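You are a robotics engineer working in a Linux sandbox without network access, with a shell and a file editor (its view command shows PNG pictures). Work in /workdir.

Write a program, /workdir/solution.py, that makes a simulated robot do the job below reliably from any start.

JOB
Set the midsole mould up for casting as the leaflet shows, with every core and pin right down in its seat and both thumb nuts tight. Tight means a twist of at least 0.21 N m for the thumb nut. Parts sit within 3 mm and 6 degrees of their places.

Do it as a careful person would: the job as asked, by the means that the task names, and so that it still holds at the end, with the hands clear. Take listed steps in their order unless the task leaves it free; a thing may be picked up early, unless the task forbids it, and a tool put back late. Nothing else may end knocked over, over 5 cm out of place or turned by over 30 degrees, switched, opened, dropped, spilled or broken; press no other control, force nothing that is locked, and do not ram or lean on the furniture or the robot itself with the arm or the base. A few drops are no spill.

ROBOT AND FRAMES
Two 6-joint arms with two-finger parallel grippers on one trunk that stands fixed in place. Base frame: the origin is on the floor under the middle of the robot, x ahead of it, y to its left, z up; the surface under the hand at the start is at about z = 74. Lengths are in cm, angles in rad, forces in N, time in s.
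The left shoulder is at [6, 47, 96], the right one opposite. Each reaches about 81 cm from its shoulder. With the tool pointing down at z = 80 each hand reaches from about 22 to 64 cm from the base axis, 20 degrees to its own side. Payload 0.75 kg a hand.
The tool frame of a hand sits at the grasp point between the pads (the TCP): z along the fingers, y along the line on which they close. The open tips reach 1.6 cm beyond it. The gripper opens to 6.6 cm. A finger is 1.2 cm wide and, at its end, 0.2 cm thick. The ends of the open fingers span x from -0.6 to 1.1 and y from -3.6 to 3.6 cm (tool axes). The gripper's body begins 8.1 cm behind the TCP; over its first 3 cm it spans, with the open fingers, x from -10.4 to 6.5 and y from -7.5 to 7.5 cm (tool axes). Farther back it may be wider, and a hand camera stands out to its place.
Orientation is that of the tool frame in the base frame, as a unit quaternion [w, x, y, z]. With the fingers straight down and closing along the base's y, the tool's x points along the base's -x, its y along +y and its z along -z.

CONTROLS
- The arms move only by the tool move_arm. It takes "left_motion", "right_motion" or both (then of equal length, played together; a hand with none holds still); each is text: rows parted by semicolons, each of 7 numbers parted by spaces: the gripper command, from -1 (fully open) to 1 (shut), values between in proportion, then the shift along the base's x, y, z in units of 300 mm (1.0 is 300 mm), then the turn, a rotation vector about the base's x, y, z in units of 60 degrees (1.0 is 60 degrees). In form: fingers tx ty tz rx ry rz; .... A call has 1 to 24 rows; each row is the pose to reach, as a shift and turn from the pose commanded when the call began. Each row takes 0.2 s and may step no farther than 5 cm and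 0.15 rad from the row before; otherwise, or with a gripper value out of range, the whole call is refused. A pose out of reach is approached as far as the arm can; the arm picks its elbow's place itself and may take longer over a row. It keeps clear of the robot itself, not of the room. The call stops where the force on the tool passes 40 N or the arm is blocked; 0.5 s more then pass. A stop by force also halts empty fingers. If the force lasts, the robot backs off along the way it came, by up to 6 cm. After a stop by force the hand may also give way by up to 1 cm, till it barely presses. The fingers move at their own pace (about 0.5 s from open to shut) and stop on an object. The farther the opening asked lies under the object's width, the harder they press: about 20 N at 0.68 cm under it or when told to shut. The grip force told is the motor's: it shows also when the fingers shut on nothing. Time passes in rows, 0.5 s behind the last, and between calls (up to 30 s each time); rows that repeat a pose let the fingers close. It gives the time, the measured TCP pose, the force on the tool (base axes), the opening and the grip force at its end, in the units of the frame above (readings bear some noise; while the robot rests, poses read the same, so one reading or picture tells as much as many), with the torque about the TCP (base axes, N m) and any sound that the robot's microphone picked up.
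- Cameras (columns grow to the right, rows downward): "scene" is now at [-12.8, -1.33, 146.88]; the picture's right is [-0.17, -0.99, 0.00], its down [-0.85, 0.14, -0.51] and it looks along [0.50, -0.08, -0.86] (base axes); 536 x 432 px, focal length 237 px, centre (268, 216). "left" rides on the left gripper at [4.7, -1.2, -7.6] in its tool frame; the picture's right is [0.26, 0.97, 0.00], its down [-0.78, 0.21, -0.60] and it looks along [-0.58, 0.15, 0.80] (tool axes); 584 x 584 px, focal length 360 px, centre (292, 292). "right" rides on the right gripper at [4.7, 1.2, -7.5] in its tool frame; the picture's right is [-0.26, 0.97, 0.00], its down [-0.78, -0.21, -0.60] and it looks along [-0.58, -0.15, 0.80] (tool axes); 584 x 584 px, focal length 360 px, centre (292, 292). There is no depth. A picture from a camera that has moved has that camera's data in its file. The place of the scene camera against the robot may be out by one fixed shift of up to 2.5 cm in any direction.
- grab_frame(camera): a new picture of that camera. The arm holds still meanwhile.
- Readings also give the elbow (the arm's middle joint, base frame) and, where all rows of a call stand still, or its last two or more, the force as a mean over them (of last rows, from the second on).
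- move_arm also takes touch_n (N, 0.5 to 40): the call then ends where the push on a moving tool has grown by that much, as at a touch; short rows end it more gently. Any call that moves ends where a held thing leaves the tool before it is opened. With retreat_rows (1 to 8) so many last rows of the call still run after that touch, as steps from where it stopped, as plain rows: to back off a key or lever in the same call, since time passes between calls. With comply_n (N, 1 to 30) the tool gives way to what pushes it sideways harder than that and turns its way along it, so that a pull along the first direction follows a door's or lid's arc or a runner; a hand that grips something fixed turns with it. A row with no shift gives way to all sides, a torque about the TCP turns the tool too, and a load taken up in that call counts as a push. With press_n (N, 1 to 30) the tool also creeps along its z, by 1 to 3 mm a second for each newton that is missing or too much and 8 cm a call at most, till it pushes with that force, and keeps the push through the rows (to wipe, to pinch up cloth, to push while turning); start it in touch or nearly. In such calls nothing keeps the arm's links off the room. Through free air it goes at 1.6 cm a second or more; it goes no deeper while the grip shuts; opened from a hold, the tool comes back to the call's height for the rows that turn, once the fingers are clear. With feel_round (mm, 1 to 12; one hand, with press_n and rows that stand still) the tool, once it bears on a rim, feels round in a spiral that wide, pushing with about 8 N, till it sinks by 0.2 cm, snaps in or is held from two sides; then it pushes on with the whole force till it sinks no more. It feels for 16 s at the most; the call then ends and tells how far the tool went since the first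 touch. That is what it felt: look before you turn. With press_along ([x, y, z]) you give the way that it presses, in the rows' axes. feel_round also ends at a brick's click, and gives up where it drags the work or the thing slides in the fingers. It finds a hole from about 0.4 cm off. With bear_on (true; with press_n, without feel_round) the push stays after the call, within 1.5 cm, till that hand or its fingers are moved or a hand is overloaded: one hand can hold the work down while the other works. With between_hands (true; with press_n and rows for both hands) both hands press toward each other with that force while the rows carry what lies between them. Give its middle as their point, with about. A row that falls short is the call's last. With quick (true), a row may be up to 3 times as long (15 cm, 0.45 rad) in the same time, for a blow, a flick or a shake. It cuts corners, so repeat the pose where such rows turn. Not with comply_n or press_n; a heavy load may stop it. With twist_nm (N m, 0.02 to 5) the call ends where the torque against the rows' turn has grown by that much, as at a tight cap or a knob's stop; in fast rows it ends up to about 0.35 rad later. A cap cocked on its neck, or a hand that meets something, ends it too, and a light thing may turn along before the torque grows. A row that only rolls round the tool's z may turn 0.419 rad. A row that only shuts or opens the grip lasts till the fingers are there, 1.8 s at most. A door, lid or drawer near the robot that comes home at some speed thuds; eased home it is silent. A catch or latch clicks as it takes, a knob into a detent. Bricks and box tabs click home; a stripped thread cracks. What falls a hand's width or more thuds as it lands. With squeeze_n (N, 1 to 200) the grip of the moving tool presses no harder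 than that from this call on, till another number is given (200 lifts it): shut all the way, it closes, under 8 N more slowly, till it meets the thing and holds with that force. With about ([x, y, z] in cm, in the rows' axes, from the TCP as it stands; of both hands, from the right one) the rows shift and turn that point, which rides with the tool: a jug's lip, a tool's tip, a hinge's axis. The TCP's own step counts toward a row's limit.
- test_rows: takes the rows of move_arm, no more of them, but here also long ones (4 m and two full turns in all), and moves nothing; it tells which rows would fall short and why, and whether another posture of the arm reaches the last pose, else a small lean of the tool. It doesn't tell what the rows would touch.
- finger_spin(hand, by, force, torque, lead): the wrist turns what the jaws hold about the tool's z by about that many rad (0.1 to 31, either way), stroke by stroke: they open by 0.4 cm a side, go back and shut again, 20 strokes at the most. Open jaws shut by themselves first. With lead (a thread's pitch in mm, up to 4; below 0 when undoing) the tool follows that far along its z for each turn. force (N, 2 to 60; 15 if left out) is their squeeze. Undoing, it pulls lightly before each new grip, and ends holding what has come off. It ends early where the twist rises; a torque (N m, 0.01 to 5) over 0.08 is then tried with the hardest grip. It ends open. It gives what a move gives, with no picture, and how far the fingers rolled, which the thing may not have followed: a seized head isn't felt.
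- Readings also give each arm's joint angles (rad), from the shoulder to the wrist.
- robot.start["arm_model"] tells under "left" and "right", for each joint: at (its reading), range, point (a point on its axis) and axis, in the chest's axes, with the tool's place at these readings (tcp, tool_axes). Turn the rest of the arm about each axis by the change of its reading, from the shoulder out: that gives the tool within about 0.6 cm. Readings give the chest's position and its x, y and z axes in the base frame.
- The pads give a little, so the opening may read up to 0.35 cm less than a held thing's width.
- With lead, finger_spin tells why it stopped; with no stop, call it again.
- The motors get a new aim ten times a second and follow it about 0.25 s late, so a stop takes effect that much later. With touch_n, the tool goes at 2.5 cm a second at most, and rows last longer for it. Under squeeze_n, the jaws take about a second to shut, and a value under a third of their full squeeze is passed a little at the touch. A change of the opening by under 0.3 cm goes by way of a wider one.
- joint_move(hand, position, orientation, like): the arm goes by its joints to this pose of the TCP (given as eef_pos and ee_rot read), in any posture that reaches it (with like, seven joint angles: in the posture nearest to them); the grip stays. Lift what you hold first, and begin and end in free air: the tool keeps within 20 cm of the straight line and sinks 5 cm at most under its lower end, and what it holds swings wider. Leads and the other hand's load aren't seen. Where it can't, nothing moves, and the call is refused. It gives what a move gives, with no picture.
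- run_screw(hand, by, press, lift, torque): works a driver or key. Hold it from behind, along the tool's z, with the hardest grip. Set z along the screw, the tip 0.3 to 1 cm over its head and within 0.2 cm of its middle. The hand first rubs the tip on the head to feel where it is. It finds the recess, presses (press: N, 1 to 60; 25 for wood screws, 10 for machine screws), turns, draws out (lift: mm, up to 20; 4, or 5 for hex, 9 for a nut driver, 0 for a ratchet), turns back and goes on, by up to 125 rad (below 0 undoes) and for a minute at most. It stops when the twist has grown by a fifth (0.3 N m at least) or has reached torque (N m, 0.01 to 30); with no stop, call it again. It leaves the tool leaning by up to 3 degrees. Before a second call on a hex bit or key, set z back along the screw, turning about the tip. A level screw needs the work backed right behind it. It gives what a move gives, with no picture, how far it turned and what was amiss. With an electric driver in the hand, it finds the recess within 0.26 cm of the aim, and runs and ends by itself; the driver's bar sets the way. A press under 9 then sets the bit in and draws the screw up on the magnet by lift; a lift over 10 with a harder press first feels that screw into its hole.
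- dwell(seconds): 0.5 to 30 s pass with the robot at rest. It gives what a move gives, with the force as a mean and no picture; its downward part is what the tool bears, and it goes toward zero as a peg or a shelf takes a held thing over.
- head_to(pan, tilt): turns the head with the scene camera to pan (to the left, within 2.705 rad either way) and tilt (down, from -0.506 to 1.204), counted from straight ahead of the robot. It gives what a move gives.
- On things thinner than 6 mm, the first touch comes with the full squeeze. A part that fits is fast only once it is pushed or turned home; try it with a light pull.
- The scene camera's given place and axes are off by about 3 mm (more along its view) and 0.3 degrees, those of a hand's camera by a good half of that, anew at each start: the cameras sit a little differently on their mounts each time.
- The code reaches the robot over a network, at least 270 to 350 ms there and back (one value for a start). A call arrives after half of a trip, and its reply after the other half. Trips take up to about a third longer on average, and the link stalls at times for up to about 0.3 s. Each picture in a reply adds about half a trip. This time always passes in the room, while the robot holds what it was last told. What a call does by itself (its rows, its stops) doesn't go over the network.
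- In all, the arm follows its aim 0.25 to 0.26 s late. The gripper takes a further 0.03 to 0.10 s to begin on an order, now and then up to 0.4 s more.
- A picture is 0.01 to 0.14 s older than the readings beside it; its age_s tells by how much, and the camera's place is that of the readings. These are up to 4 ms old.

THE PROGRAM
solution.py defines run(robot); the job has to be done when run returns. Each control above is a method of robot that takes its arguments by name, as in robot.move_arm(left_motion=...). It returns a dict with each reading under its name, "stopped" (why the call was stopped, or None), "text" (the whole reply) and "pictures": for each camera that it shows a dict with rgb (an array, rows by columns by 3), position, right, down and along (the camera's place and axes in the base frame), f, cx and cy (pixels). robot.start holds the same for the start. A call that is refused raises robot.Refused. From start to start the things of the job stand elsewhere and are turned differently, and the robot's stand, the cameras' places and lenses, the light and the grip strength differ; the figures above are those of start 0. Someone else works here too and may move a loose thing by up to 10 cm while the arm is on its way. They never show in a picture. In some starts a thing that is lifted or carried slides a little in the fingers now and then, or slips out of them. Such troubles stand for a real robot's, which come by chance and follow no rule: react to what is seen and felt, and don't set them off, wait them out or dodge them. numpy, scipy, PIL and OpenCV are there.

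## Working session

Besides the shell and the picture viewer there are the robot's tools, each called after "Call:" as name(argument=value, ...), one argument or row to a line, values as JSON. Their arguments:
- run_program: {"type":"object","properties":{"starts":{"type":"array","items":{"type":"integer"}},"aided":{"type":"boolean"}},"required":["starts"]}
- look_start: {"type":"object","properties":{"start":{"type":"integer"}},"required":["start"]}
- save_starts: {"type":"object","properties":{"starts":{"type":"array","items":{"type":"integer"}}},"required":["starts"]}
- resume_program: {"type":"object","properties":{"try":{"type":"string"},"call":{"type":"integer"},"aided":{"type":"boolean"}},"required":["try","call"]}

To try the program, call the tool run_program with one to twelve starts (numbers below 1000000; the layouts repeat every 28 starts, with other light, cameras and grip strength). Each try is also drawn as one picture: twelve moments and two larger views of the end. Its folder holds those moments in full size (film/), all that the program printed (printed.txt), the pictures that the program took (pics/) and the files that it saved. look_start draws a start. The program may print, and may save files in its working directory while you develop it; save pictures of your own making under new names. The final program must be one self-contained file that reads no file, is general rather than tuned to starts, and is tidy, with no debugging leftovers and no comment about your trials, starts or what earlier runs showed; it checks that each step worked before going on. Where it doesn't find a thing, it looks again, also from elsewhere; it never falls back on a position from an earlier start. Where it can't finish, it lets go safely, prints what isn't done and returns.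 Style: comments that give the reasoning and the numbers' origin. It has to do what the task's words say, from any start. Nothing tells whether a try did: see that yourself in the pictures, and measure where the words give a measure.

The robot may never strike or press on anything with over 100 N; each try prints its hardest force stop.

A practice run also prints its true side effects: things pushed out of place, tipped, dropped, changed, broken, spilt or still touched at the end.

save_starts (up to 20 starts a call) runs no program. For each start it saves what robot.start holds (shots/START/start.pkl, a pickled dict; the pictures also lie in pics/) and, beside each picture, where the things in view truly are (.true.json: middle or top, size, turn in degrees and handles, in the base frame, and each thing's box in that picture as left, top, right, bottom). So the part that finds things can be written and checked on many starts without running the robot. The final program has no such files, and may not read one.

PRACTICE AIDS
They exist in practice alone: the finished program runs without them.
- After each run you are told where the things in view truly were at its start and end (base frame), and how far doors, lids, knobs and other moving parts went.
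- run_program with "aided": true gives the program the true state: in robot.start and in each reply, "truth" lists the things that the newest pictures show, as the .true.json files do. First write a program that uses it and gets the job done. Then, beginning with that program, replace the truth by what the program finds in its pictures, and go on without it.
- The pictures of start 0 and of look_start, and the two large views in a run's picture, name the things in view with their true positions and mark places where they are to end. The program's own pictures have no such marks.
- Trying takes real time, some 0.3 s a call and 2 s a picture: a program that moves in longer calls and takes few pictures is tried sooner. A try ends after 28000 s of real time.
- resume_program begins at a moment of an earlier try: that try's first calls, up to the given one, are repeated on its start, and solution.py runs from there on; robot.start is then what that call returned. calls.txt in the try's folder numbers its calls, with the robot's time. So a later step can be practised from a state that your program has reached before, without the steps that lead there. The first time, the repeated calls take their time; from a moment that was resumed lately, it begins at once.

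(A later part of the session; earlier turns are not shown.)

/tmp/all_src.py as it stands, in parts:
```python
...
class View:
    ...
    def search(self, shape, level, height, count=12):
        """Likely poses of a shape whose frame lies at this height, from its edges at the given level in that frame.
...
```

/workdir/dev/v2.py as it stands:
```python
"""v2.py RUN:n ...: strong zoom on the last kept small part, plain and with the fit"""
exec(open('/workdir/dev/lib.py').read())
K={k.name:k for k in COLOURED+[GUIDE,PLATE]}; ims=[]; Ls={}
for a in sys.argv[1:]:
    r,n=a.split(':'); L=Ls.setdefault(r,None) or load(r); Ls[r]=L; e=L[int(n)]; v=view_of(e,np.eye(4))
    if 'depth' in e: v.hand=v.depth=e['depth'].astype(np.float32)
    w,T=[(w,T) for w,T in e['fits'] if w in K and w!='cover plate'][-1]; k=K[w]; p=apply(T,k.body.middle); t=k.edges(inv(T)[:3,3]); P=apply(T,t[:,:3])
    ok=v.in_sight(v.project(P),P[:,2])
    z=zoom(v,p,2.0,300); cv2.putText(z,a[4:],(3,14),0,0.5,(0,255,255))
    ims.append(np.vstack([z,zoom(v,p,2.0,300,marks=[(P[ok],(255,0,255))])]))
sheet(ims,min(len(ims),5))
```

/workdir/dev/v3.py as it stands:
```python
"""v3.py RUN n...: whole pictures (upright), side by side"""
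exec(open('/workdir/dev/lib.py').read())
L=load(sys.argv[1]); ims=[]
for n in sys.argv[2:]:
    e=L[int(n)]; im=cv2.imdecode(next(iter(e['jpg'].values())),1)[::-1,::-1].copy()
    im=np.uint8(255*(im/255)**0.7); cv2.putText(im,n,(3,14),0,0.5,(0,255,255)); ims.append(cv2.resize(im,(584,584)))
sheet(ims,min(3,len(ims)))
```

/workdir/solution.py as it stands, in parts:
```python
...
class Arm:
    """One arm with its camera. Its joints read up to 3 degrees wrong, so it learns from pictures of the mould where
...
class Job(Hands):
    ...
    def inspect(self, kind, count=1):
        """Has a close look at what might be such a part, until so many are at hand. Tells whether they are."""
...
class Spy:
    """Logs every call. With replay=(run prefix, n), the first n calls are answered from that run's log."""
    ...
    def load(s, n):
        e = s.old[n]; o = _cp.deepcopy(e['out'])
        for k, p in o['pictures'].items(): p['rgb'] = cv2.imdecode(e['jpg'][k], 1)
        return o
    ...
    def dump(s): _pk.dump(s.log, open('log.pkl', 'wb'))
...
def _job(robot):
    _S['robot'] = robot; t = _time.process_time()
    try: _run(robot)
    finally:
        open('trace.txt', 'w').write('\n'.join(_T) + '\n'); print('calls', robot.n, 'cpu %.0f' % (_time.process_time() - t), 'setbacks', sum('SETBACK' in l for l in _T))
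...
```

```bash
cd /workdir; sed -E 's/ +/ /g' runs/029_start33/trace.txt | cut -c1-170 | grep -v -E "learn|mouth" | grep -B34 -A3 -E "SETBACK.*turned" | head -80
```

```text
 105 0 measure heel core True 0.91/71 moved [ 0.7 -0. -0.3] at [ 45. -33.4 74.1] yaw 21.2+-17.2 TRUE [44.4, -31.9, 75.1] y-162 t0
 105 0 oval 18.8 dist 10.1 slant 0.75 az 77 TRUE [44.4, -31.9, 75.1] y-162 t0
 105 0 TAKE heel core right cost 2.5 tilt0.52 az3.07 st0.6 | tilt0.52 az1.18 st0.3 tip [ 0.2 -0.1 1.1] 
 107 0 measure heel core True 0.92/74 moved [0.8 0.3 0. ] at [ 45.1 -33.4 74.1] yaw -161.8+-0.1 TRUE [44.4, -31.9, 75.1] y-162 t0
 111 267 settle [1.3 2. 0.8] -> [-1. 0.1 1.4] 3 F [ 7.5 2.5 -3.6]
 112 269 shut 2.11 33.3
 114 0 load 0.86/60 SLID vs grip [-1.3 0.1 2.6] lean 1.2 yaw -161.5 TRUE [44.3, -32.0, 77.2] y-163 t0
 114 0 insert at [-5.2 0. -1.4]
 117 0 load 0.82/55 vs grip [-0.3 0.1 0.1] lean 2.4 yaw 89.6 TRUE [53.2, -1.9, 78.8] y85 t3
 119 0 load 0.88/58 vs grip [-0.3 -0. 0.2] lean 0.3 yaw 90.3 TRUE [53.5, -1.8, 79.1] y86 t1
 124 292 settle [ 0.8 -0.2 1.5] -> [ 0.5 -0.3 1.5] 4 F [ 7.6 6.4 -1.6]
 125 295 push [ 0.9 -0.9 1.5] goal z 76.71 F [5.6 3.9 0.4] w 2.07 TRUE [53.5, -1.9, 78.0] y85 t0
 126 299 circle [ 1.4 -0.1 3.1] goal z 76.56 F [-1.9 -0.5 0. ] w 2.07 TRUE [53.5, -1.9, 78.0] y85 t1
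 127 303 circle [ 1.2 -0.5 3.4] goal z 76.56 F [ 6.2 4.7 -0.3] w 2.07 TRUE [53.4, -2.0, 78.1] y86 t1
 128 307 circle [ 1.4 -1.2 4.6] goal z 76.56 F [-3.1 -1.2 -1.8] w 2.07 TRUE [53.5, -2.1, 78.2] y85 t1
 129 312 circle [-0.4 -0.1 3.4] goal z 76.56 F [ 6.3 5.8 -2.7] w 2.07 TRUE [53.3, -1.9, 78.1] y85 t1
 129 312 sink heel core False 5
 131 0 load 0.88/59 vs grip [-0.3 -0. 0.1] lean 0.7 yaw 89.8 TRUE [53.5, -2.0, 79.2] y85 t2
 136 322 settle [ 1. -0.6 0.9] -> [-0.2 -0. 0.7] 4 F [ 8.4 6.3 -2.9]
 137 324 push [0.4 0.5 0.7] goal z 76.72 F [3.4 2.3 1.6] w 2.07 TRUE [53.4, -1.8, 77.9] y85 t1
 138 326 push [0.8 1.1 2.3] goal z 76.34 F [2.4 2.1 2.1] w 2.07 TRUE [53.4, -1.8, 77.7] y85 t1
 139 328 push [1.1 1.3 2.9] goal z 76.11 F [0.1 0.9 3.6] w 2.07 TRUE [53.4, -1.8, 77.5] y86 t2
 139 328 sink heel core True 3
 139 328 inserted
 142 0 height heel core 0.2 0.75/44 yaw 178.3 TRUE [53.4, -1.8, 77.5] y86 t0
 142 0 views of [54.2 -3.2 78.6] (10.5, [(0.8, -1.2), (0.8, -0.4), (0.8, 0.4), (0.8, 1.2)])
 144 0 measure heel core True 0.95/60 moved [0.2 0.4 0.2] at [54.2 -3.2 76.4] yaw 86.0+-5.7 TRUE [53.4, -1.8, 77.5] y86 t0
 144 0 oval 83.8 dist 10.2 slant 1.02 az -11 TRUE [53.4, -1.8, 77.5] y86 t0
 146 0 measure heel core True 0.95/58 moved [-0.1 -0.7 -0.3] at [54.2 -3.3 76.4] yaw 84.1+-5.7 TRUE [53.4, -1.8, 77.5] y86 t0
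 146 0 oval 84.6 dist 10.4 slant 0.88 az 15 TRUE [53.4, -1.8, 77.5] y86 t0
 148 0 measure heel core True 0.89/54 moved [-0.1 0.4 0.1] at [54.2 -3.2 76.4] yaw 84.4+-5.7 TRUE [53.4, -1.8, 77.5] y86 t0
 148 0 oval 87.7 dist 10.6 slant 0.87 az 46 TRUE [53.4, -1.8, 77.5] y86 t0
 150 0 measure heel core True 0.82/50 moved [-0.1 0.4 0.2] at [54.2 -3.2 76.4] yaw 83.8+-5.7 TRUE [53.4, -1.8, 77.5] y86 t0
 150 0 oval 85.7 dist 10.5 slant 0.90 az 73 TRUE [53.4, -1.8, 77.5] y86 t0
 150 0 SETBACK in confirm : the heel core is turned in its seat
 150 0 recover
 152 352 TAKE heel core right cost 1.9 tilt0.61 az1.09 st0.1 | tilt0.61 az1.18 st0.1 tip [ 0.3 -0.1 1.1] 
 154 0 measure heel core True 0.93/56 moved [-0.4 -0.6 -0.4] at [54.1 -3.2 76.4] yaw 85.1+-0.1 TRUE [53.4, -1.8, 77.5] y86 t0
```

```bash
cd /workdir; sed -E 's/ +/ /g' runs/029_start49/trace.txt | cut -c1-170 | grep -v -E "learn|mouth" | awk '$1>765 && $1<805'; python3 dev/v2.py 029_start49:795 029_start49:808 029_start49:823 029_start49:833 029_start49:844 2>&1 | tail -3; grep -n "def in_fingers" -A32 src/30_vision.py
```

```text
 768 0 load 0.95/28 vs grip [ 0. -0.1 -0.1] lean 0.8 yaw 67.8 TRUE [45.8, -7.7, 81.4] y-53 t1
 769 1741 settle [ 0.3 0.5 -0.9] -> [ 0.3 0.5 -0.9] 0 F [-5.2 -5.4 0.2]
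 770 1743 push [ 1.1 -0.2 1.2] goal z 78.33 F [2.4 1.9 1.7] w 1.17 TRUE [46.2, -7.7, 80.2] y-52 t1
 771 1745 push [ 0.6 -0.2 -0.1] goal z 78.00 F [1.3 2.2 1.6] w 1.17 TRUE [46.1, -7.7, 79.7] y-52 t1
 772 1747 push [-0.1 -0.2 -0.4] goal z 77.54 F [0.2 0.4 1.7] w 1.17 TRUE [46.0, -7.7, 79.3] y-53 t0
 773 1749 push [-0.1 -0.1 -1.6] goal z 77.04 F [-2. -0.6 2. ] w 1.17 TRUE [46.0, -7.7, 78.7] y-52 t0
 774 1750 push [-0.1 0.2 -0. ] goal z 76.44 F [1.2 1.4 2.3] w 1.17 TRUE [46.0, -7.7, 78.2] y-52 t0
 774 1750 sink core pin True 5
 774 1750 inserted
 777 0 height core pin -1.4 0.92/28 yaw 158.3 TRUE [46.0, -7.7, 78.2] y-52 t0
 777 0 views of [ 43.1 -25.2 75. ] (17, [(0.8, 0.0)])
 779 0 gone something red [ 43.1 -25.2 74. ]
 779 0 new something red [ 43. -24.8 74. ] yaw 0 lean 0 
 779 0 views of [ 43. -24.8 75. ] (14, [(0.7, -0.9), (0.3, 0.0), (0.7, 0.9)])
 785 0 make_out something red [ 43. -24.8 75. ] views [781, 783, 785]
 785 0 gone something red [ 43. -24.8 74. ]
 785 0 new core pin [ 42.1 -22.1 74.6] yaw 22 lean 90 TRUE [42.3, -22.6, 75.0] y30 t104
 785 0 TAKE core pin right cost 9.4 tilt-0.52 az-1.18 st0.2 | tilt1.05 az-0.39 st0.8 tip [0. 0. 3.] 
 788 0 measure core pin True 0.48/24 moved [-1.1 -0.2 -0.1] at [ 41.9 -22.1 74.6] yaw -73.6+-2.9 TRUE [42.3, -22.6, 75.0] y30 t104
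 790 1797 settle [ 1.1 -0.2 -0.1] -> [-0.1 0. 0.8] 1 F [ 4.6 1.3 -4.2]
 791 1799 shut 1.14 29.1
 793 0 load 0.82/46 vs grip [-0.3 -0.1 0. ] lean 89.6 yaw -45.2 TRUE [42.1, -22.6, 77.1] y27 t108
 793 0 insert at [ 4.7 -2.3 -1.3]
 796 0 load 0.80/45 SLID vs grip [ 1. -0. -3.1] lean 0.9 yaw -22.5 TRUE [45.9, -11.5, 81.9] y54 t18
 800 1818 settle [-1.3 -0.6 -0.3] -> [-0.1 -0.1 1. ] 3 F [-2.9 -3.2 2.6]
 801 1821 push [1.8 0.4 1.1] goal z 78.32 F [-1.5 -2.6 3.7] w 1.14 TRUE [46.2, -11.6, 80.3] y54 t18
 802 1822 push [3.6 0. 4.1] goal z 77.98 F [-0.8 0. 6.6] w 1.14 TRUE [46.2, -11.6, 80.3] y54 t20
 803 1827 circle [ 3.9 -0.6 2.8] goal z 78.09 F [3.3 5.7 1.1] w 1.14 TRUE [46.2, -11.7, 80.2] y55 t21
 804 1831 circle [ 3.1 -0.9 3.1] goal z 78.07 F [-3.3 -5.3 6.9] w 1.17 TRUE [46.1, -11.7, 80.2] y55 t21
                                                                                  ~~~~~~~^^^^^^^^^^^^^
  File "<string>", line 24, in view_of
StopIteration
204:    def in_fingers(self, kind, tool, gripped):
205-        """Fits the part in the fingers, and tells whether it has slid between the pads. Where it was gripped is
206-        known better than one picture can tell, so that is given up only for a clearly better fit."""
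207-        pivot = pose(TIP - 0.4 * UP)
208-        expected, A = tool @ gripped, adjoint(inv(gripped) @ pivot)
209-        fit = self.fit(kind.edges, expected, A @ spread(0.08, 0.05, 0.08, 0.01, 0.015, 0.02) @ A.T, rounds=self.WIDE[1:])
210-        steps = np.arange(-0.96, 1.0, 0.12)
211-        shifts = np.array([pose((x, 0, z)) for x in steps for z in steps])
212-        leans = np.array([pivot @ twist((0, 0, 0, 0, lean, 0)) @ inv(pivot) for lean in np.arange(-0.48, 0.5, 0.12)])
213-        poses = (tool @ shifts[:, None] @ leans @ gripped).reshape(-1, 4, 4)
214-        blur, rounds = (3.0, self.WIDE) if kind is PLATE else (1.0, self.WIDE[2:])
215-        slid = self.best_fit(kind.edges, expected, A @ spread(0.4, 0.06, 0.4, 0.015, 0.15, 0.03) @ A.T,
216-                             [expected] + self.best_of(kind.edges, poses, blur, 8, 0.15), rounds)
217-        return (slid, True) if slid.score > fit.score + 0.06 * fit.in_sight + 1 else (fit, False)
218-
219-    def oval_yaw(self, kind, T):
220-        """The turn of an upright oval core; None if too little of it shows. Its length and width differ by only a
221-        millimetre, and its walls mirror the bench, so this goes by the rim of its top face alone. The rim is found
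222-        in linear light, where blur doesn't shift it, and not where the chamfer shows under 3 px wide."""
223-        light = cv2.GaussianBlur((self.rgb / 255) ** 2.2, (0, 0), 0.6)
224-        table = ring(0, 0, kind.height, *kind.rim[:, :2].max(0), 120)
225-        offsets, rows = np.arange(-3.5, 3.51, 0.25), np.arange(len(table))
226-        for reach in (2.0, 1.5, 1.2):
227-            M, rim = inv(self.camera) @ T, table[:, :3]
228-            pixels, normals, depth = self.lay(M, table)
229-
230-            def shown(shift):
231-                return ((self.pixels(apply(M, rim + shift)) - pixels) * normals).sum(1)
232-
233-            track, beside = pixels[:, None] + offsets[:, None] * normals[:, None], normals[:, None, ::-1] * (-1, 1)
234-            profile = sum(cv2.remap(light, np.float32(track + k * beside), None, cv2.INTER_CUBIC) for k in (-1, 0, 1)) / 3
235-            step = profile[:, 20:25].mean(1) - profile[:, 4:9].mean(1)
236-            rise = ((profile[:, 2:] - profile[:, :-2]) * unit(step)[:, None]).sum(-1)
```

```bash
cd /workdir; sed -i 's/im=cv2.imdecode(next(iter(e\[.jpg.\].values())),1)\[::-1,::-1\].copy()/im=cv2.imdecode(next(iter(e["jpg"].values())),1)[::-1,::-1,::-1].copy()/' dev/v3.py; python3 dev/v3.py 029_start49 781 783 785 788 793 796; cat dev/b2.py; cat dev/rec.py
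```

```text
exec(open('/workdir/dev/lib.py').read())
import inspect as _i
run=sys.argv[1]; R,top,L=recs(run)
M=[r for r in R if r['what']=='make_out']
print([(r['n'],r['parts'][r['index']][0]) for r in M])
which=[int(a) for a in sys.argv[2:]] or [0]
ims=[]
for w in which:
    r=M[w]; b=bench_of(r,top); lump=b.parts[r['index']]; mid=lump.middle
    V=[rview(L,v) for v in r['views']]
    got=[]; _l=Bench.likeness; lean=[]
    def l2(s,view,kind,fit,mask):
        o=_l(s,view,kind,fit,mask); got.append((o,kind,fit)); return o
    _g=Bench.guesses
    def g2(s,*a):
        o=_g(s,*a); lean.extend(x[2] for x in o); return o
    Bench.likeness=l2; Bench.guesses=g2
    b.make_out(V,lump); Bench.likeness=_l; Bench.guesses=_g
    n=len(V); G=[got[i:i+n]+[lean[i//n]] for i in range(0,len(got),n)]
    sc=lambda g:np.average([x[0] for x in g[:n]],weights=[x[2].in_sight+1 for x in g[:n]])
    G.sort(key=lambda g:-sc(g))
    print('case',w,r['n'],lump.kind.name,mid,'->',b.parts[-1].kind.name,round(np.degrees(lean_of(b.parts[-1].T))),b.parts[-1].middle)
    for g in G[:5]+[g for g in G if not g[-1]][:3]: print('  ',round(sc(g),3),g[-1],g[0][1].name,[round(float(x[2].share),2) for x in g[:n]],[round(float(2*x[0]-x[2].share),2) for x in g[:n]],round(np.degrees(lean_of(g[0][2].T))),g[0][2].T[:3,3].round(2))
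    for g in (G[:3] if G else []):
        ims+=[zoom(v,mid,3,300,marks=[(apply(x[2].T,x[1].edges(apply(inv(x[2].T),v.camera[:3,3]))[:,:3]),(255,0,255))]) for v,x in zip(V,g)]
    if not G: ims+=[zoom(v,mid,3,300) for v in V]
sheet(ims,3)
"""rec.py RUN: replays with the run's own program, records the state at each in_fingers / notice / measure / make_out / height_in -> runs/RUN/rec.pkl"""
import sys,os,pickle,glob; os.chdir('/tmp')
RUN=sys.argv[1]
exec(compile(open('/workdir/runs/'+RUN+'/solution.py').read(),'sol','exec'))
R=[]
_i=Job.__init__
def _i2(s,r): _i(s,r); _S['job']=s
Job.__init__=_i2
def snap(what,view,**k):
    j=_S['job']; b=j.bench; a=j.arm
    R.append(dict(what=what,n=getattr(view,'n',_S['robot'].n),camera=view.camera.copy(),hand=view.hand.astype(np.float16),mould=b.mould,rack=b.rack,leaflet=b.leaflet,
        parts=[(p.kind.name,p.T,p.loose,p.vague) for p in b.parts],**k))
_f=View.in_fingers
def _f2(s,kind,tool,gripped):
    o=_f(s,kind,tool,gripped); snap('load',s,kind=kind.name,tool=tool,gripped=gripped,first=_S.get('g0'),out=o[0].T,slid=o[1]); return o
View.in_fingers=_f2
_c=Arm.check_load
def _c2(s):
    if s.load is not None and _S.get('part') is not _S.get('move'): _S['part']=_S['move']; _S['g0']=s.gripped
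    _c(s)
Arm.check_load=_c2
_t=Hands.take
def _t2(s,m): _S['move']=m; _t(s,m)
Hands.take=_t2
_n=Bench.notice
def _n2(s,v): snap('notice',v); _n(s,v)
Bench.notice=_n2
_m=Bench.measure
def _m2(s,v,p,d,*a): snap('measure',v,index=s.parts.index(p),doubt=d,args=a,yaw_doubt=p.yaw_doubt); return _m(s,v,p,d,*a)
Bench.measure=_m2
_g=Bench.make_out
def _g2(s,V,p): snap('make_out',V[0],index=s.parts.index(p),views=[dict(n=v.n,camera=v.camera.copy(),hand=v.hand.astype(np.float16)) for v in V]); return _g(s,V,p)
Bench.make_out=_g2
_h=Job.height_in
def _h2(s,v,seat,*a): snap('height',v,kind=seat.kind.name,T=s.seen@s.bench.mould@seat.offset,part=seat.part.T,depth=seat.depth); return _h(s,v,seat,*a)
Job.height_in=_h2
try: _job(Spy(None,(RUN,None)))
except EndOfLog: print('end of log')
pickle.dump((R,_S['job'].bench.top),open('/workdir/runs/'+RUN+'/rec.pkl','wb'))
```

View /workdir/view/a.png

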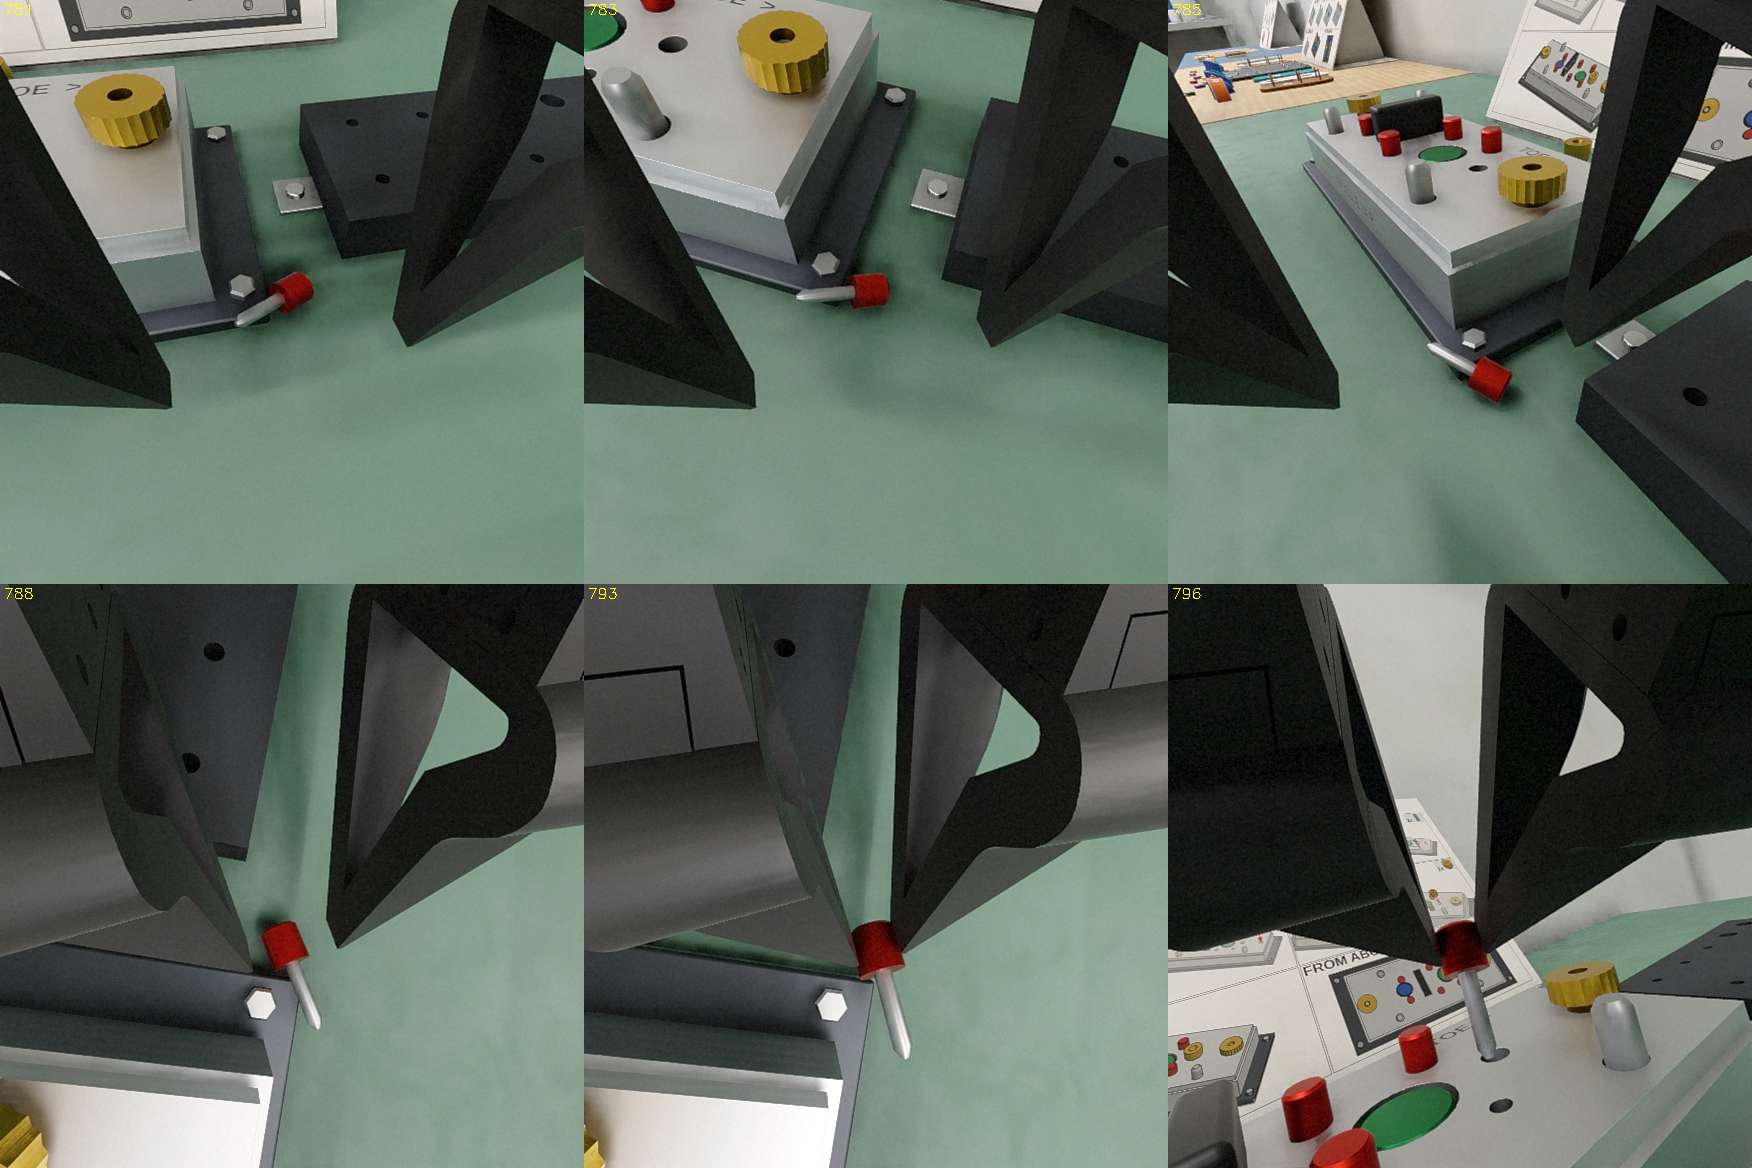

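```bash
cd /workdir; (timeout 570 python3 dev/rec.py 029_start49 | tail -2) & (timeout 570 python3 dev/rec.py 029_start39 | tail -2); wait
```

```text
the right arm didn't get where it was sent
calls 1043 cpu 121 setbacks 3
the core pin isn't where it was
calls 963 cpu 130 setbacks 2
```

```bash
cd /workdir; python3 dev/b2.py 029_start49 0 1 2>&1 | tail -22; python3 dev/b2.py 029_start39 0 2>&1 | head -1; grep -n "MOULD_BASE\|MOULD_PIECES" src/20_shapes.py
```

```text
[(781, 'something red'), (892, 'something red')]
case 0 781 something red [ 42.971 -24.804  75.   ] -> core pin 90 [ 43.116 -24.71   74.63 ]
   0.832 True core pin [0.9, 0.9, 0.75] [0.77, 0.8, 0.87] 102 [ 41.74 -22.28  75.31]
   0.814 False core pin [0.92, 0.84, 0.64] [0.82, 0.87, 0.8] 90 [ 42.05 -22.11  74.66]
   0.812 True core pin [0.93, 0.89, 0.64] [0.76, 0.76, 0.9] 110 [ 41.55 -22.48  75.8 ]
   0.79 False core pin [0.93, 0.7, 0.63] [0.82, 0.89, 0.79] 90 [ 42.21 -22.07  74.65]
   0.768 True core pin [0.88, 0.82, 0.55] [0.77, 0.73, 0.82] 57 [ 42.93 -22.34  73.35]
   0.814 False core pin [0.92, 0.84, 0.64] [0.82, 0.87, 0.8] 90 [ 42.05 -22.11  74.66]
   0.79 False core pin [0.93, 0.7, 0.63] [0.82, 0.89, 0.79] 90 [ 42.21 -22.07  74.65]
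   0.633 False core pin [0.52, 0.43, 0.46] [0.79, 0.83, 0.78] 90 [ 44.18 -27.24  74.64]
case 1 892 something red [ 49.971 -11.425  79.619] -> core pin 180 [ 49.659 -12.386  79.284]
   0.741 True core pin [0.88, 0.88, 0.96] [0.43, 0.56, 0.73] 179 [ 49.67 -12.4   82.09]
   0.733 False core pin [0.87, 0.85, 0.95] [0.44, 0.56, 0.73] 180 [ 49.65 -12.39  82.09]
   0.629 True core pin [0.63, 0.63, 0.77] [0.44, 0.57, 0.74] 2 [ 49.72 -12.34  76.56]
   0.524 True core pin [0.52, 0.68, 0.34] [0.43, 0.56, 0.65] 20 [ 50.43 -13.05  76.8 ]
   0.51 True core pin [0.41, 0.74, 0.5] [0.29, 0.58, 0.58] 22 [ 50.83 -12.04  76.81]
   0.733 False core pin [0.87, 0.85, 0.95] [0.44, 0.56, 0.73] 180 [ 49.65 -12.39  82.09]
   0.476 False core pin [0.7, 0.4, 0.21] [0.42, 0.49, 0.65] 90 [ 52.21 -13.6   79.25]
   0.425 False core pin [0.2, 0.21, 0.54] [0.41, 0.53, 0.71] 90 [50.79 -9.72 79.25]
[(935, 'something red'), (964, 'something red')]
23:MOULD_BASE = box((-15.5, 15.5), (-6.5, 6.5), (-MOULD_HEIGHT, -3.0))
25:MOULD_PIECES = ([box((-13.5, 13.5), (-5.5, 5.5), (-3.0, FLOOR))] +
```

```bash
cd /workdir; cat runs/02[89]_start*/trace.txt | grep -E " sink " | awk '{k=""; for(i=4;i<NF;i++) k=k" "$i; c[k]++} END{for(k in c) print c[k],k}' | sort -k2; grep -H SETBACK runs/02[89]_start*/trace.txt | sed -E 's/ +/ /g; s/runs\///; s/\/trace.txt//' | cut -c1-130
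python3 - <<'E'
import re,glob,numpy as np
rows=[]
for f in sorted(glob.glob('/workdir/runs/02[89]_start*/trace.txt')):
    for l in open(f):
        m=re.search(r'settle \[(.*?)\] -> \[(.*?)\] (\d)',l)
        if m:
            a,b=[np.array(x.split(),float) for x in m.groups()[:2]]; rows.append((np.linalg.norm(a[:2]),np.linalg.norm(b[:2]),abs(b[2]),np.linalg.norm(b),int(m.group(3)),f[14:27]))
R=np.array([r[:5] for r in rows]); print(len(R)); 
for n in range(5):
    s=R[R[:,4]==n]; print(n,len(s),'xy pct',np.percentile(s[:,1],[50,90,99,100]).round(1),'3d',np.percentile(s[:,3],[50,90,99,100]).round(1))
for r in rows:
    if r[3]>3.2: print(np.round(r[:5],1),r[5])
E
```

```text
4  arch core False
24  arch core True
1  ball core False
24  ball core True
18  core pin False
155  core pin True
1  cover plate False
24  cover plate True
14  guide pin False
85  guide pin True
5  heel core False
25  heel core True
4  sprue bush False
24  sprue bush True
7  thumb nut False
48  thumb nut True
028_start20: 766 1819 SETBACK in insert : the core pin doesn't go in
028_start21: 760 0 SETBACK in take : the core pin isn't where it was
028_start21: 774 0 SETBACK in take : the core pin isn't where it was
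028_start21: 788 0 SETBACK in take : the core pin isn't where it was
028_start21: 802 0 SETBACK in take : the core pin isn't where it was
028_start21: 816 0 SETBACK in take : the core pin isn't where it was
028_start21: 830 0 SETBACK in take : the core pin isn't where it was
028_start21: 844 0 SETBACK in take : the core pin isn't where it was
028_start21: 858 0 SETBACK in take : the core pin isn't where it was
028_start21: 872 0 SETBACK in take : the core pin isn't where it was
028_start21: 886 0 SETBACK in take : the core pin isn't where it was
028_start26: 42 0 SETBACK in study : the ball core isn't where it was
028_start27: 155 0 SETBACK in follow : the way leads out of reach
028_start27: 187 0 SETBACK in take : the guide pin isn't where it was
028_start27: 218 530 SETBACK in take : the fingers didn't close on the guide pin
028_start7: 511 1104 SETBACK in take : the fingers didn't close on the thumb nut
028_start8: 788 1807 SETBACK in send : stopped in row 4 (right hand): the held thing left the tool; the commanded pose is now the 
029_start31: 211 478 SETBACK in send : stopped in row 9 (right hand): the held thing left the tool; the commanded pose is now the 
029_start33: 150 0 SETBACK in confirm : the heel core is turned in its seat
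029_start37: 54 136 SETBACK in send : stopped in row 9 (right hand): the held thing left the tool; the commanded pose is now the m
029_start39: 873 1946 SETBACK in take : the fingers didn't close on the core pin
029_start39: 883 1964 SETBACK in take : the fingers didn't close on the core pin
029_start39: 978 2172 SETBACK in insert : the right arm didn't get where it was sent
029_start41: 542 1161 SETBACK in take : the fingers didn't close on the thumb nut
029_start42: 204 508 SETBACK in insert : the guide pin doesn't go in
029_start47: 16 0 SETBACK in take : the arch core isn't where it was
029_start49: 851 1955 SETBACK in insert : the core pin doesn't go in
029_start49: 864 0 SETBACK in take : the core pin isn't where it was
1954
0 271 xy pct [0.6 0.9 1.1 1.2] 3d [0.9 1.5 2.2 2.6]
1 588 xy pct [0.7 1.1 1.2 1.2] 3d [1.1 1.8 2.2 2.5]
2 519 xy pct [0.6 1.  1.2 1.2] 3d [1.  1.7 2.1 3.8]
3 455 xy pct [1.  2.3 4.  5.4] 3d [ 1.5  2.9  5.5 10.2]
4 121 xy pct [0.9 2.1 3.2 5.2] 3d [1.4 3.  4.8 9. ]
[2.4 0.9 3.7 3.8 2. ] 028_start0/tr
[6.5 3.  4.7 5.6 3. ] 028_start0/tr
[3.  3.1 1.4 3.4 3. ] 028_start2/tr
[2.8 2.4 2.6 3.6 3. ] 028_start2/tr
[3.7 1.8 2.9 3.4 4. ] 028_start20/t
[1.  2.1 3.6 4.2 4. ] 028_start21/t
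[1.4 4.4 0.3 4.4 3. ] 028_start21/t
[1.1 1.7 4.  4.3 3. ] 028_start24/t
[4.  2.2 2.7 3.5 4. ] 028_start26/t
[0.9 2.8 3.1 4.2 3. ] 028_start27/t
[3.9 2.5 2.4 3.4 3. ] 028_start27/t
[2.5 0.9 4.1 4.2 3. ] 028_start6/tr
[1.4 4.4 0.3 4.4 3. ] 028_start6/tr
[0.9 2.7 3.2 4.2 3. ] 028_start6/tr
[0.4 3.4 0.2 3.4 3. ] 028_start6/tr
[1.1 2.7 2.8 3.9 4. ] 028_start6/tr
[1.9 2.2 4.3 4.8 4. ] 028_start7/tr
[2.3 0.6 3.4 3.5 3. ] 028_start7/tr
[3.4 0.7 3.9 4.  3. ] 028_start7/tr
[2.2 2.5 3.9 4.7 3. ] 028_start7/tr
[2.9 3.5 2.  4.1 3. ] 028_start7/tr
[1.8 3.  2.8 4.1 3. ] 028_start8/tr
[1.  2.5 2.1 3.3 3. ] 028_start8/tr
[2.7 2.1 3.5 4.1 3. ] 028_start8/tr
[ 1.8  0.6 10.2 10.2  3. ] 029_start122/
[2.6 3.3 0.6 3.4 3. ] 029_start32/t
[3.4 3.2 2.1 3.8 3. ] 029_start32/t
[3.5 4.  3.1 5.1 3. ] 029_start32/t
[4.  3.3 2.9 4.4 3. ] 029_start32/t
[4.  2.1 2.5 3.3 3. ] 029_start32/t
[1.7 3.1 1.5 3.4 3. ] 029_start32/t
[5.4 2.6 2.7 3.8 3. ] 029_start32/t
[3.1 3.3 2.6 4.2 3. ] 029_start32/t
[3.7 2.5 3.7 4.4 3. ] 029_start39/t
[1.7 4.1 5.1 6.6 3. ] 029_start39/t
[1.1 3.8 3.2 4.9 3. ] 029_start41/t
[2.9 0.7 3.5 3.6 4. ] 029_start42/t
[2.9 5.4 3.5 6.5 3. ] 029_start42/t
[1.6 3.2 3.5 4.8 4. ] 029_start47/t
[4.9 2.8 3.5 4.5 4. ] 029_start47/t
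[2.6 2.5 3.2 4.1 3. ] 029_start47/t
[1.1 1.9 4.4 4.8 4. ] 029_start47/t
[1.7 1.4 3.5 3.8 3. ] 029_start49/t
[2.6 5.2 7.4 9.  4. ] 029_start49/t
[3.1 4.  4.6 6.1 3. ] 029_start49/t
[1.2 3.7 3.9 5.4 3. ] 029_start49/t
[3.1 0.3 3.2 3.2 3. ] 029_start49/t
```

```bash
cd /workdir; cat > dev/rec2.py <<'E'
"""rec2.py RUN: replays, records each Arm.send -> runs/RUN/moves.pkl"""
import sys,os,pickle,glob,inspect; os.chdir('/tmp')
RUN=sys.argv[1]
exec(compile(open('/workdir/runs/'+RUN+'/solution.py').read(),'sol','exec'))
R=[]
_s=Arm.send
def _s2(s,changes,hold=1,bear=False,**o):
    r=dict(side=s.side,q0=s.q.copy(),trail=s.trail.copy(),excess=s.excess.copy(),changes=np.array(changes),bear=bear,load=s.load and s.load.kind.name,
           by=[f.function for f in inspect.stack(0)[1:9] if f.function not in('new','_s2')],n=_S['robot'].n,stopped=True)
    R.append(r); _s(s,changes,hold,bear,**o); r.update(q1=s.q.copy(),stopped=bool(s.reading['stopped']),F=s.force,T=s.torque)
Arm.send=_s2
try: _job(Spy(None,(RUN,None)))
except EndOfLog: print('end of log')
pickle.dump(R,open('/workdir/runs/'+RUN+'/moves.pkl','wb'))
E
ls -d runs/029_start* | sed 's/runs\///' | OMP_NUM_THREADS=1 xargs -P2 -I{} sh -c 'python3 dev/rec2.py {} | tail -1'
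```

```text
calls 810 cpu 89 setbacks 0
calls 858 cpu 108 setbacks 1
calls 836 cpu 77 setbacks 0
calls 931 cpu 93 setbacks 1
calls 831 cpu 116 setbacks 1
calls 1043 cpu 121 setbacks 3
calls 895 cpu 111 setbacks 1
calls 856 cpu 98 setbacks 1
calls 779 cpu 105 setbacks 0
calls 799 cpu 83 setbacks 0
Still running in the background as job /tmp/bash_jobs.1000/497afd3f8648 (pid 10035).
```

```bash
cd /workdir; sleep 45; cat > dev/f1.py <<'E'
import pickle,glob,numpy as np
np.set_printoptions(precision=1,suppress=True,linewidth=200)
SL=np.array([3,16,7,5,5,6])/1000
for f in sorted(glob.glob('/workdir/runs/029_start*/moves.pkl')):
    R=pickle.load(open(f,'rb'))
    R=[r for r in R]; out=[]; cnt=[]; sds=[]
    for j in range(6):
        est=[]; last={}
        for r in R:
            if r['stopped']: last.pop(r['side'],None); continue
            c=np.r_[0,r['changes'][:,j]]; d=np.diff(c); mv=r['q1'][j]-r['q0'][j]
            mono=np.all(d*np.sign(c[-1])>=-1e-3)
            big=np.abs(r['q1']-r['q0']).max()
            p=last.get(r['side'])
            ok=not r['bear'] and not r['excess'].any() and r['load']!='cover plate'
            if ok and mono and abs(mv)>0.004 and p is not None and p[0]*mv<0 and big<0.2 and r['side']=='right':
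                est.append((c[-1]+p[1]-mv)*np.sign(mv)/2)
            if not ok: last.pop(r['side'],None)
            elif abs(mv)>0.004 and mono: last[r['side']]=(np.sign(mv),0)
            elif abs(mv)<0.001 and p is not None: last[r['side']]=(p[0],p[1]+c[-1]-mv)
            elif abs(d[d!=0][-3:].sum())>0.05: last[r['side']]=(np.sign(d[d!=0][-3:].sum()),0)
            else: last.pop(r['side'],None)
        out.append(np.median(est)*1000); cnt.append(len(est)); sds.append(1000*np.subtract(*np.percentile(est,[75,25]))/1.35)
    print(f[14:27],np.array(out),'sd',np.array(sds),cnt)
E
python3 dev/f1.py
```

```text
029_start122/ [ 1.9 12.8  6.5  0.8  2.4  1.4] sd [1.4 2.3 2.  2.  1.1 1.9] [10, 13, 16, 22, 20, 23]
029_start31/m [ 1.6 13.3  6.7  0.2  2.9  2.3] sd [0.9 1.3 1.6 2.9 1.7 1.3] [35, 19, 21, 18, 22, 35]
029_start32/m [ 1.6 13.   6.   1.6  3.2  2.6] sd [0.4 1.7 1.5 3.4 1.5 0.9] [40, 15, 19, 22, 29, 33]
029_start33/m [ 2.4 14.8  6.1 -0.9  2.3  1.6] sd [0.5 0.6 1.3 2.  1.2 1.8] [11, 13, 18, 11, 29, 27]
029_start37/m [ 1.2 13.2  5.5  1.6  3.1  1.8] sd [0.5 2.  1.1 2.2 1.6 0.9] [51, 21, 30, 24, 40, 39]
029_start39/m [ 1.8 14.9  5.5  0.   3.7  2.2] sd [1.  3.  2.1 1.6 1.2 1.7] [21, 15, 26, 22, 22, 35]
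029_start41/m [ 1.2 13.7  5.4  2.9  2.5  2.2] sd [0.6 1.  1.9 1.9 1.3 2. ] [42, 9, 24, 6, 35, 28]
029_start42/m [ 2.2 14.7  5.2  1.5  1.9  2.2] sd [1.1 1.6 1.2 2.4 2.  1.1] [25, 11, 29, 19, 30, 33]
029_start43/m [ 2.  12.7  6.6  1.2  3.3  1.9] sd [0.7 1.  1.1 1.6 1.4 1.4] [14, 18, 15, 22, 18, 27]
029_start44/m [ 1.7 13.8  7.   1.7  3.2  1.9] sd [0.7 1.6 1.  2.7 1.3 1.2] [12, 13, 25, 16, 31, 25]
029_start47/m [ 2.  14.5  5.6  1.8  2.6  2. ] sd [1.2 2.8 2.2 1.8 1.4 1.3] [21, 16, 31, 19, 28, 37]
029_start49/m [ 1.6 13.   5.5  1.9  3.3  1.7] sd [0.8 3.  1.7 1.7 1.2 1.7] [14, 26, 33, 23, 27, 35]
```

```bash
cd /workdir; cat > dev/f2.py <<'E'
import pickle,sys,numpy as np
np.set_printoptions(precision=0,suppress=True,linewidth=200)
R=pickle.load(open('/workdir/runs/%s/moves.pkl'%sys.argv[1],'rb')); a,b=map(int,sys.argv[2:4])
f=lambda v:' '.join('%4.0f'%x for x in v)
for r in R:
    if a<=r['n']+1<=b and 'q1' in r: print(r['n']+1,'%-7s'%r['by'][1][:7],'trail',f(10*r['trail']),'| cmd',f(1000*r['changes'][-1]),'| got',f(1000*(r['q1']-r['q0'])),'| q',np.array2string(r['q1'],precision=2),len(r['changes']))
E
for s in 41 42 39 49 32; do grep -E "settle" runs/029_start$s/trace.txt | python3 -c "
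import sys,re,numpy as np
for l in sys.stdin:
    m=re.search(r'settle \[(.*?)\] -> \[(.*?)\] (\d)',l); b=np.array(m.group(2).split(),float)
    if np.linalg.norm(b)>4.8: print($s,' '.join(l.split())[:70])
"; done
```

```text
41 540 1157 settle [-0.5 -1. 0.6] -> [ 3.3 -1.8 3.2] 3 F [-5.9 3.2 0.9]
42 514 1218 settle [-1.6 -2.4 -4. ] -> [-4.4 -3.2 -3.5] 3 F [-6.3 8.1 1.2
39 413 900 settle [ 1.6 0.5 -0.8] -> [-3.2 2.6 -5.1] 3 F [ 8.5 -9. -4.7]
49 100 238 settle [ 1.2 -2.3 -1.3] -> [3.5 3.8 7.4] 4 F [-6. -7.3 2. ]
49 300 667 settle [-0.7 3. -7.7] -> [-2.5 3.1 -4.6] 3 F [ 7.7 -7.9 -1.9]
49 407 920 settle [-1.2 -0.2 -8.3] -> [-1.5 3.4 -3.9] 3 F [ 6.3 -6.4 -1.7
32 360 842 settle [-3.3 -1.1 -8.6] -> [ 0.9 3.9 -3.1] 3 F [ 4.3 -5.7 -2.5
```

```bash
cd /workdir; python3 dev/f2.py 029_start41 536 541; echo; python3 dev/f2.py 029_start42 509 515; echo;  python3 dev/f2.py 029_start39 409 414; echo; python3 dev/f2.py 029_start49 95 101; echo; python3 dev/f2.py 029_start42 160 185
```

```text
537 take    trail  -10   -1   -7   10   10  -10 | cmd   -2   58   11    3  -69   -5 | got   -5   38   14    6  -66  -11 | q [-0.52  0.78  1.41  0.03  0.66 -0.05] 5
538 settle  trail    1   10   10    5  -10  -10 | cmd    5   -0    0   -2   -0    6 | got    0    2   -2    0    0    3 | q [-0.52  0.78  1.41  0.03  0.66 -0.04] 1
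539 settle  trail   10    9   10    1  -10   -5 | cmd    2  -12   -0   -1   13    3 | got    1    0   -1   -1   12    2 | q [-0.52  0.78  1.41  0.03  0.67 -0.04] 1
540 settle  trail   10    1   10    1   10   -3 | cmd    1   19  -23   -0    4    1 | got    1    3  -17    0    2    2 | q [-0.52  0.79  1.39  0.03  0.67 -0.04] 1
541 let_go  trail   10   10  -10   -0   10   -5 | cmd    0    0    0    0    0    0 | got    0    1   -1    0    0    0 | q [-0.52  0.79  1.39  0.03  0.67 -0.04] 1

509 wrench  trail   10   10  -10  -10   10   10 | cmd   36   42  -92  -73  125  252 | got   36   68 -135  -65  188  237 | q [-0.57  0.93  1.03 -0.67  0.85  1.2 ] 2
510 tighten trail   10   10  -10  -10   10   10 | cmd    0    0    0    0    0    0 | got    5   27  -54   -1   60  -17 | q [-0.56  0.96  0.98 -0.67  0.92  1.18] 1
511 tighten trail   -8   -7   10   -9  -10   10 | cmd -307   72 -115 1220  116 -2476 | got -311   62 -120 1210  115 -2481 | q [-0.87  1.02  0.86  0.54  1.03 -1.3 ] 15
512 settle  trail  -10   10  -10   10   10  -10 | cmd    9  -14  -10   -9   17   23 | got   18    0   -5   -6   16   18 | q [-0.86  1.02  0.85  0.53  1.05 -1.28] 1
513 settle  trail   10    1  -10    4   10   10 | cmd  -21   16  -10    5    5  -23 | got   -9    8  -11    6    5  -21 | q [-0.87  1.03  0.84  0.54  1.05 -1.3 ] 2
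514 settle  trail  -10   10  -10    3   10  -10 | cmd   -7    1  -11   -2   12   -1 | got  -15    3   -8   -2   13    0 | q [-0.88  1.03  0.83  0.54  1.06 -1.3 ] 1
515 tighten trail  -10    8  -10    4   10  -10 | cmd    0    0    0    0    0    0 | got    6    1   -2    0    8   -2 | q [-0.88  1.03  0.83  0.54  1.07 -1.3 ] 1

409 tighten trail   10   10  -10  -10   10   10 | cmd    0    0    0    0    0    0 | got    3   10  -20  -29   27   19 | q [-0.61  0.97  0.97 -0.41  0.66  0.64] 1
410 tighten trail   -0    4   10   10  -10  -10 | cmd -186   44  -79  958  112 -1555 | got -185   49  -88  970  120 -1554 | q [-0.79  1.02  0.88  0.55  0.78 -0.92] 8
411 settle  trail  -10   10  -10   10   10  -10 | cmd   -3   -5   -2   -2    8    2 | got    0    1   -4    0    7    0 | q [-0.79  1.02  0.87  0.55  0.79 -0.92] 1
412 settle  trail  -10    6   -7    6   10   -7 | cmd   -4    0   -3    0    5   -2 | got   -5    0   -8    0    6    0 | q [-0.8   1.02  0.87  0.55  0.8  -0.92] 1
413 settle  trail   -6    6  -10    6   10  -10 | cmd    5  -26   16   -7    5   13 | got    0   -2   23   -0    0    0 | q [-0.8   1.02  0.89  0.55  0.8  -0.92] 1
414 tighten trail   10   -9   10   -8   10   10 | cmd    0    0    0    0    0    0 | got   -1   -1    1   -3    1    4 | q [-0.8   1.02  0.89  0.55  0.8  -0.91] 1

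96 insert  trail   10   -9   10  -10   -8   10 | cmd  -10    2   16   -0  -20   -5 | got   -8   -0   20   -1  -21   -2 | q [ 0.91  0.97  0.91 -0.33  1.03  1.04] 1
97 settle  trail  -10   -8   10   -9  -10    6 | cmd   11    7    1   -4   -4   14 | got    6   -1    9   -5  -10   11 | q [ 0.92  0.97  0.92 -0.33  1.02  1.06] 1
98 settle  trail   10   -3   10   -8  -10   10 | cmd   -7    3  -20    5   14  -14 | got   -0   -1  -16   -0   11   -9 | q [ 0.92  0.97  0.9  -0.33  1.03  1.05] 1
99 settle  trail  -10   -1  -10    2   10  -10 | cmd   -0  -12   13   -0   -1   -0 | got   -1   -4   10   -0    1   -2 | q [ 0.92  0.96  0.91 -0.33  1.03  1.04] 1
100 settle  trail   -7   -6   10    2    7   -7 | cmd    6   29  -20   -3   -7   10 | got   -0    0  -17    0   -5    6 | q [ 0.92  0.96  0.89 -0.33  1.03  1.05] 1
101 sink    trail   10   10  -10   -4    2   10 | cmd    1  -14   63  -10  -46   20 | got    1    1   56  -10  -49   22 | q [ 0.92  0.96  0.95 -0.34  0.98  1.07] 9

160 sink    trail  -10    4  -10   10   10  -10 | cmd    6   -2   24   -5  -23    9 | got   -1    1    1    7   -6   -5 | q [ 0.74  1.02  0.87  0.04  0.56 -0.05] 15
161 sink    trail   10    2   10  -10  -10   10 | cmd   -0   -0  -15   -0   15    0 | got   -2   -2   -9    5   10   -5 | q [ 0.74  1.02  0.86  0.05  0.57 -0.05] 16
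162 sink    trail   10    4  -10  -10   10   10 | cmd   -4  -15   24    6   -8   -8 | got    2    4    6    2   -1   -2 | q [ 0.74  1.02  0.87  0.05  0.57 -0.06] 18
163 insert  trail  -10   -8   10   -2   -4   -1 | cmd   -2   -5  -50   -1   55    1 | got   -3    2  -58   -0   66    2 | q [ 0.74  1.02  0.81  0.05  0.63 -0.05] 3
165 insert  trail  -10  -10   -1    2    3   -5 | cmd    7    1   42   -4  -43    7 | got   -0   -8   55    1  -57    2 | q [ 0.74  1.02  0.86  0.05  0.58 -0.05] 2
166 sink    trail   10   -5   10   -9  -10    4 | cmd    1   12   28    1  -40   -1 | got    1   -1   25    0  -37    0 | q [ 0.74  1.02  0.89  0.05  0.54 -0.05] 4
167 sink    trail   10    4   10   -8  -10    3 | cmd   -5   -3   -2    6    5   -9 | got    1   -1    2    5    5   -8 | q [ 0.74  1.02  0.89  0.05  0.55 -0.06] 14
168 sink    trail  -10    3    4   -5   -9  -10 | cmd    6    2    6   -7   -9   11 | got    1   -1    6   -7   -9    3 | q [ 0.74  1.01  0.89  0.05  0.54 -0.06] 14
169 sink    trail    7    5   10  -10  -10    3 | cmd   -0    5  -38   -2   33    2 | got   -1   -2  -25   -2   25    4 | q [ 0.74  1.01  0.87  0.04  0.56 -0.05] 16
170 sink    trail   10    9  -10  -10   10   -0 | cmd   -5  -13    9    6    3   -9 | got    2    7   -2    2    5   -4 | q [ 0.74  1.02  0.87  0.05  0.57 -0.06] 19
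171 insert  trail  -10   -3    6   -1    6   -9 | cmd   -3   -3  -44    0   48   -1 | got   -2    1  -35    0   49   -3 | q [ 0.74  1.02  0.83  0.05  0.62 -0.06] 2
173 insert  trail   -9   -7   -1    2    4   -9 | cmd   -0    7   30    3  -37   -4 | got   -1   -5   24    6  -34   -8 | q [ 0.74  1.02  0.85  0.05  0.59 -0.07] 2
174 settle  trail   -7    1   10   10  -10  -10 | cmd   -1   -4    7    2   -3   -2 | got   -0   -1    7   -0   -3   -1 | q [ 0.74  1.02  0.86  0.05  0.58 -0.07] 1
175 sink    trail  -10   -1   10   10  -10  -10 | cmd    7   14   38   -4  -52    7 | got    2   -2   43   -0  -55    3 | q [ 0.74  1.01  0.9   0.05  0.53 -0.06] 6
176 sink    trail    9    9   10    2  -10   -3 | cmd   -6   13  -24    7   11  -11 | got   -1    1  -13    0   10   -2 | q [ 0.74  1.01  0.89  0.05  0.54 -0.07] 3
177 sink    trail   -8   10  -10   10   10  -10 | cmd    0   -4   23    2  -18   -2 | got    0   -1   14    7  -11   -7 | q [ 0.74  1.01  0.9   0.06  0.53 -0.07] 16
178 sink    trail   -8    8   10   10  -10  -10 | cmd    5    1  -15   -8   14   11 | got    0    0  -15  -10   17   11 | q [ 0.74  1.01  0.89  0.05  0.55 -0.06] 14
179 sink    trail    8    9  -10  -10   10   10 | cmd    1    1  -20   -3   19    4 | got   -0    5  -29   -7   29    9 | q [ 0.74  1.02  0.86  0.04  0.57 -0.05] 17
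180 sink    trail   10    6  -10  -10   10   10 | cmd   -4  -11   17    5   -6   -7 | got    1    4   -1   -4    1    5 | q [ 0.74  1.02  0.86  0.04  0.58 -0.05] 19
181 insert  trail   -5   -3   10    7   -5   -9 | cmd    5  -11  -46   -9   56   12 | got    0   -1  -44   -5   63    7 | q [ 0.74  1.02  0.81  0.03  0.64 -0.04] 2
183 insert  trail    9  -10    0    4    4    7 | cmd    2    7   41    0  -48    0 | got    2   -7   35    0  -45    0 | q [ 0.74  1.02  0.84  0.03  0.6  -0.04] 2
184 settle  trail   10   -1   10    4  -10    7 | cmd    0   -5   14    0   -9   -0 | got    0   -1   15    0  -10    0 | q [ 0.74  1.02  0.86  0.03  0.59 -0.04] 2
185 sink    trail   10   -3   10    5  -10    7 | cmd    1   14   37    2  -51   -2 | got   -0   -2   35    2  -48    0 | q [ 0.74  1.01  0.89  0.03  0.54 -0.04] 6
```

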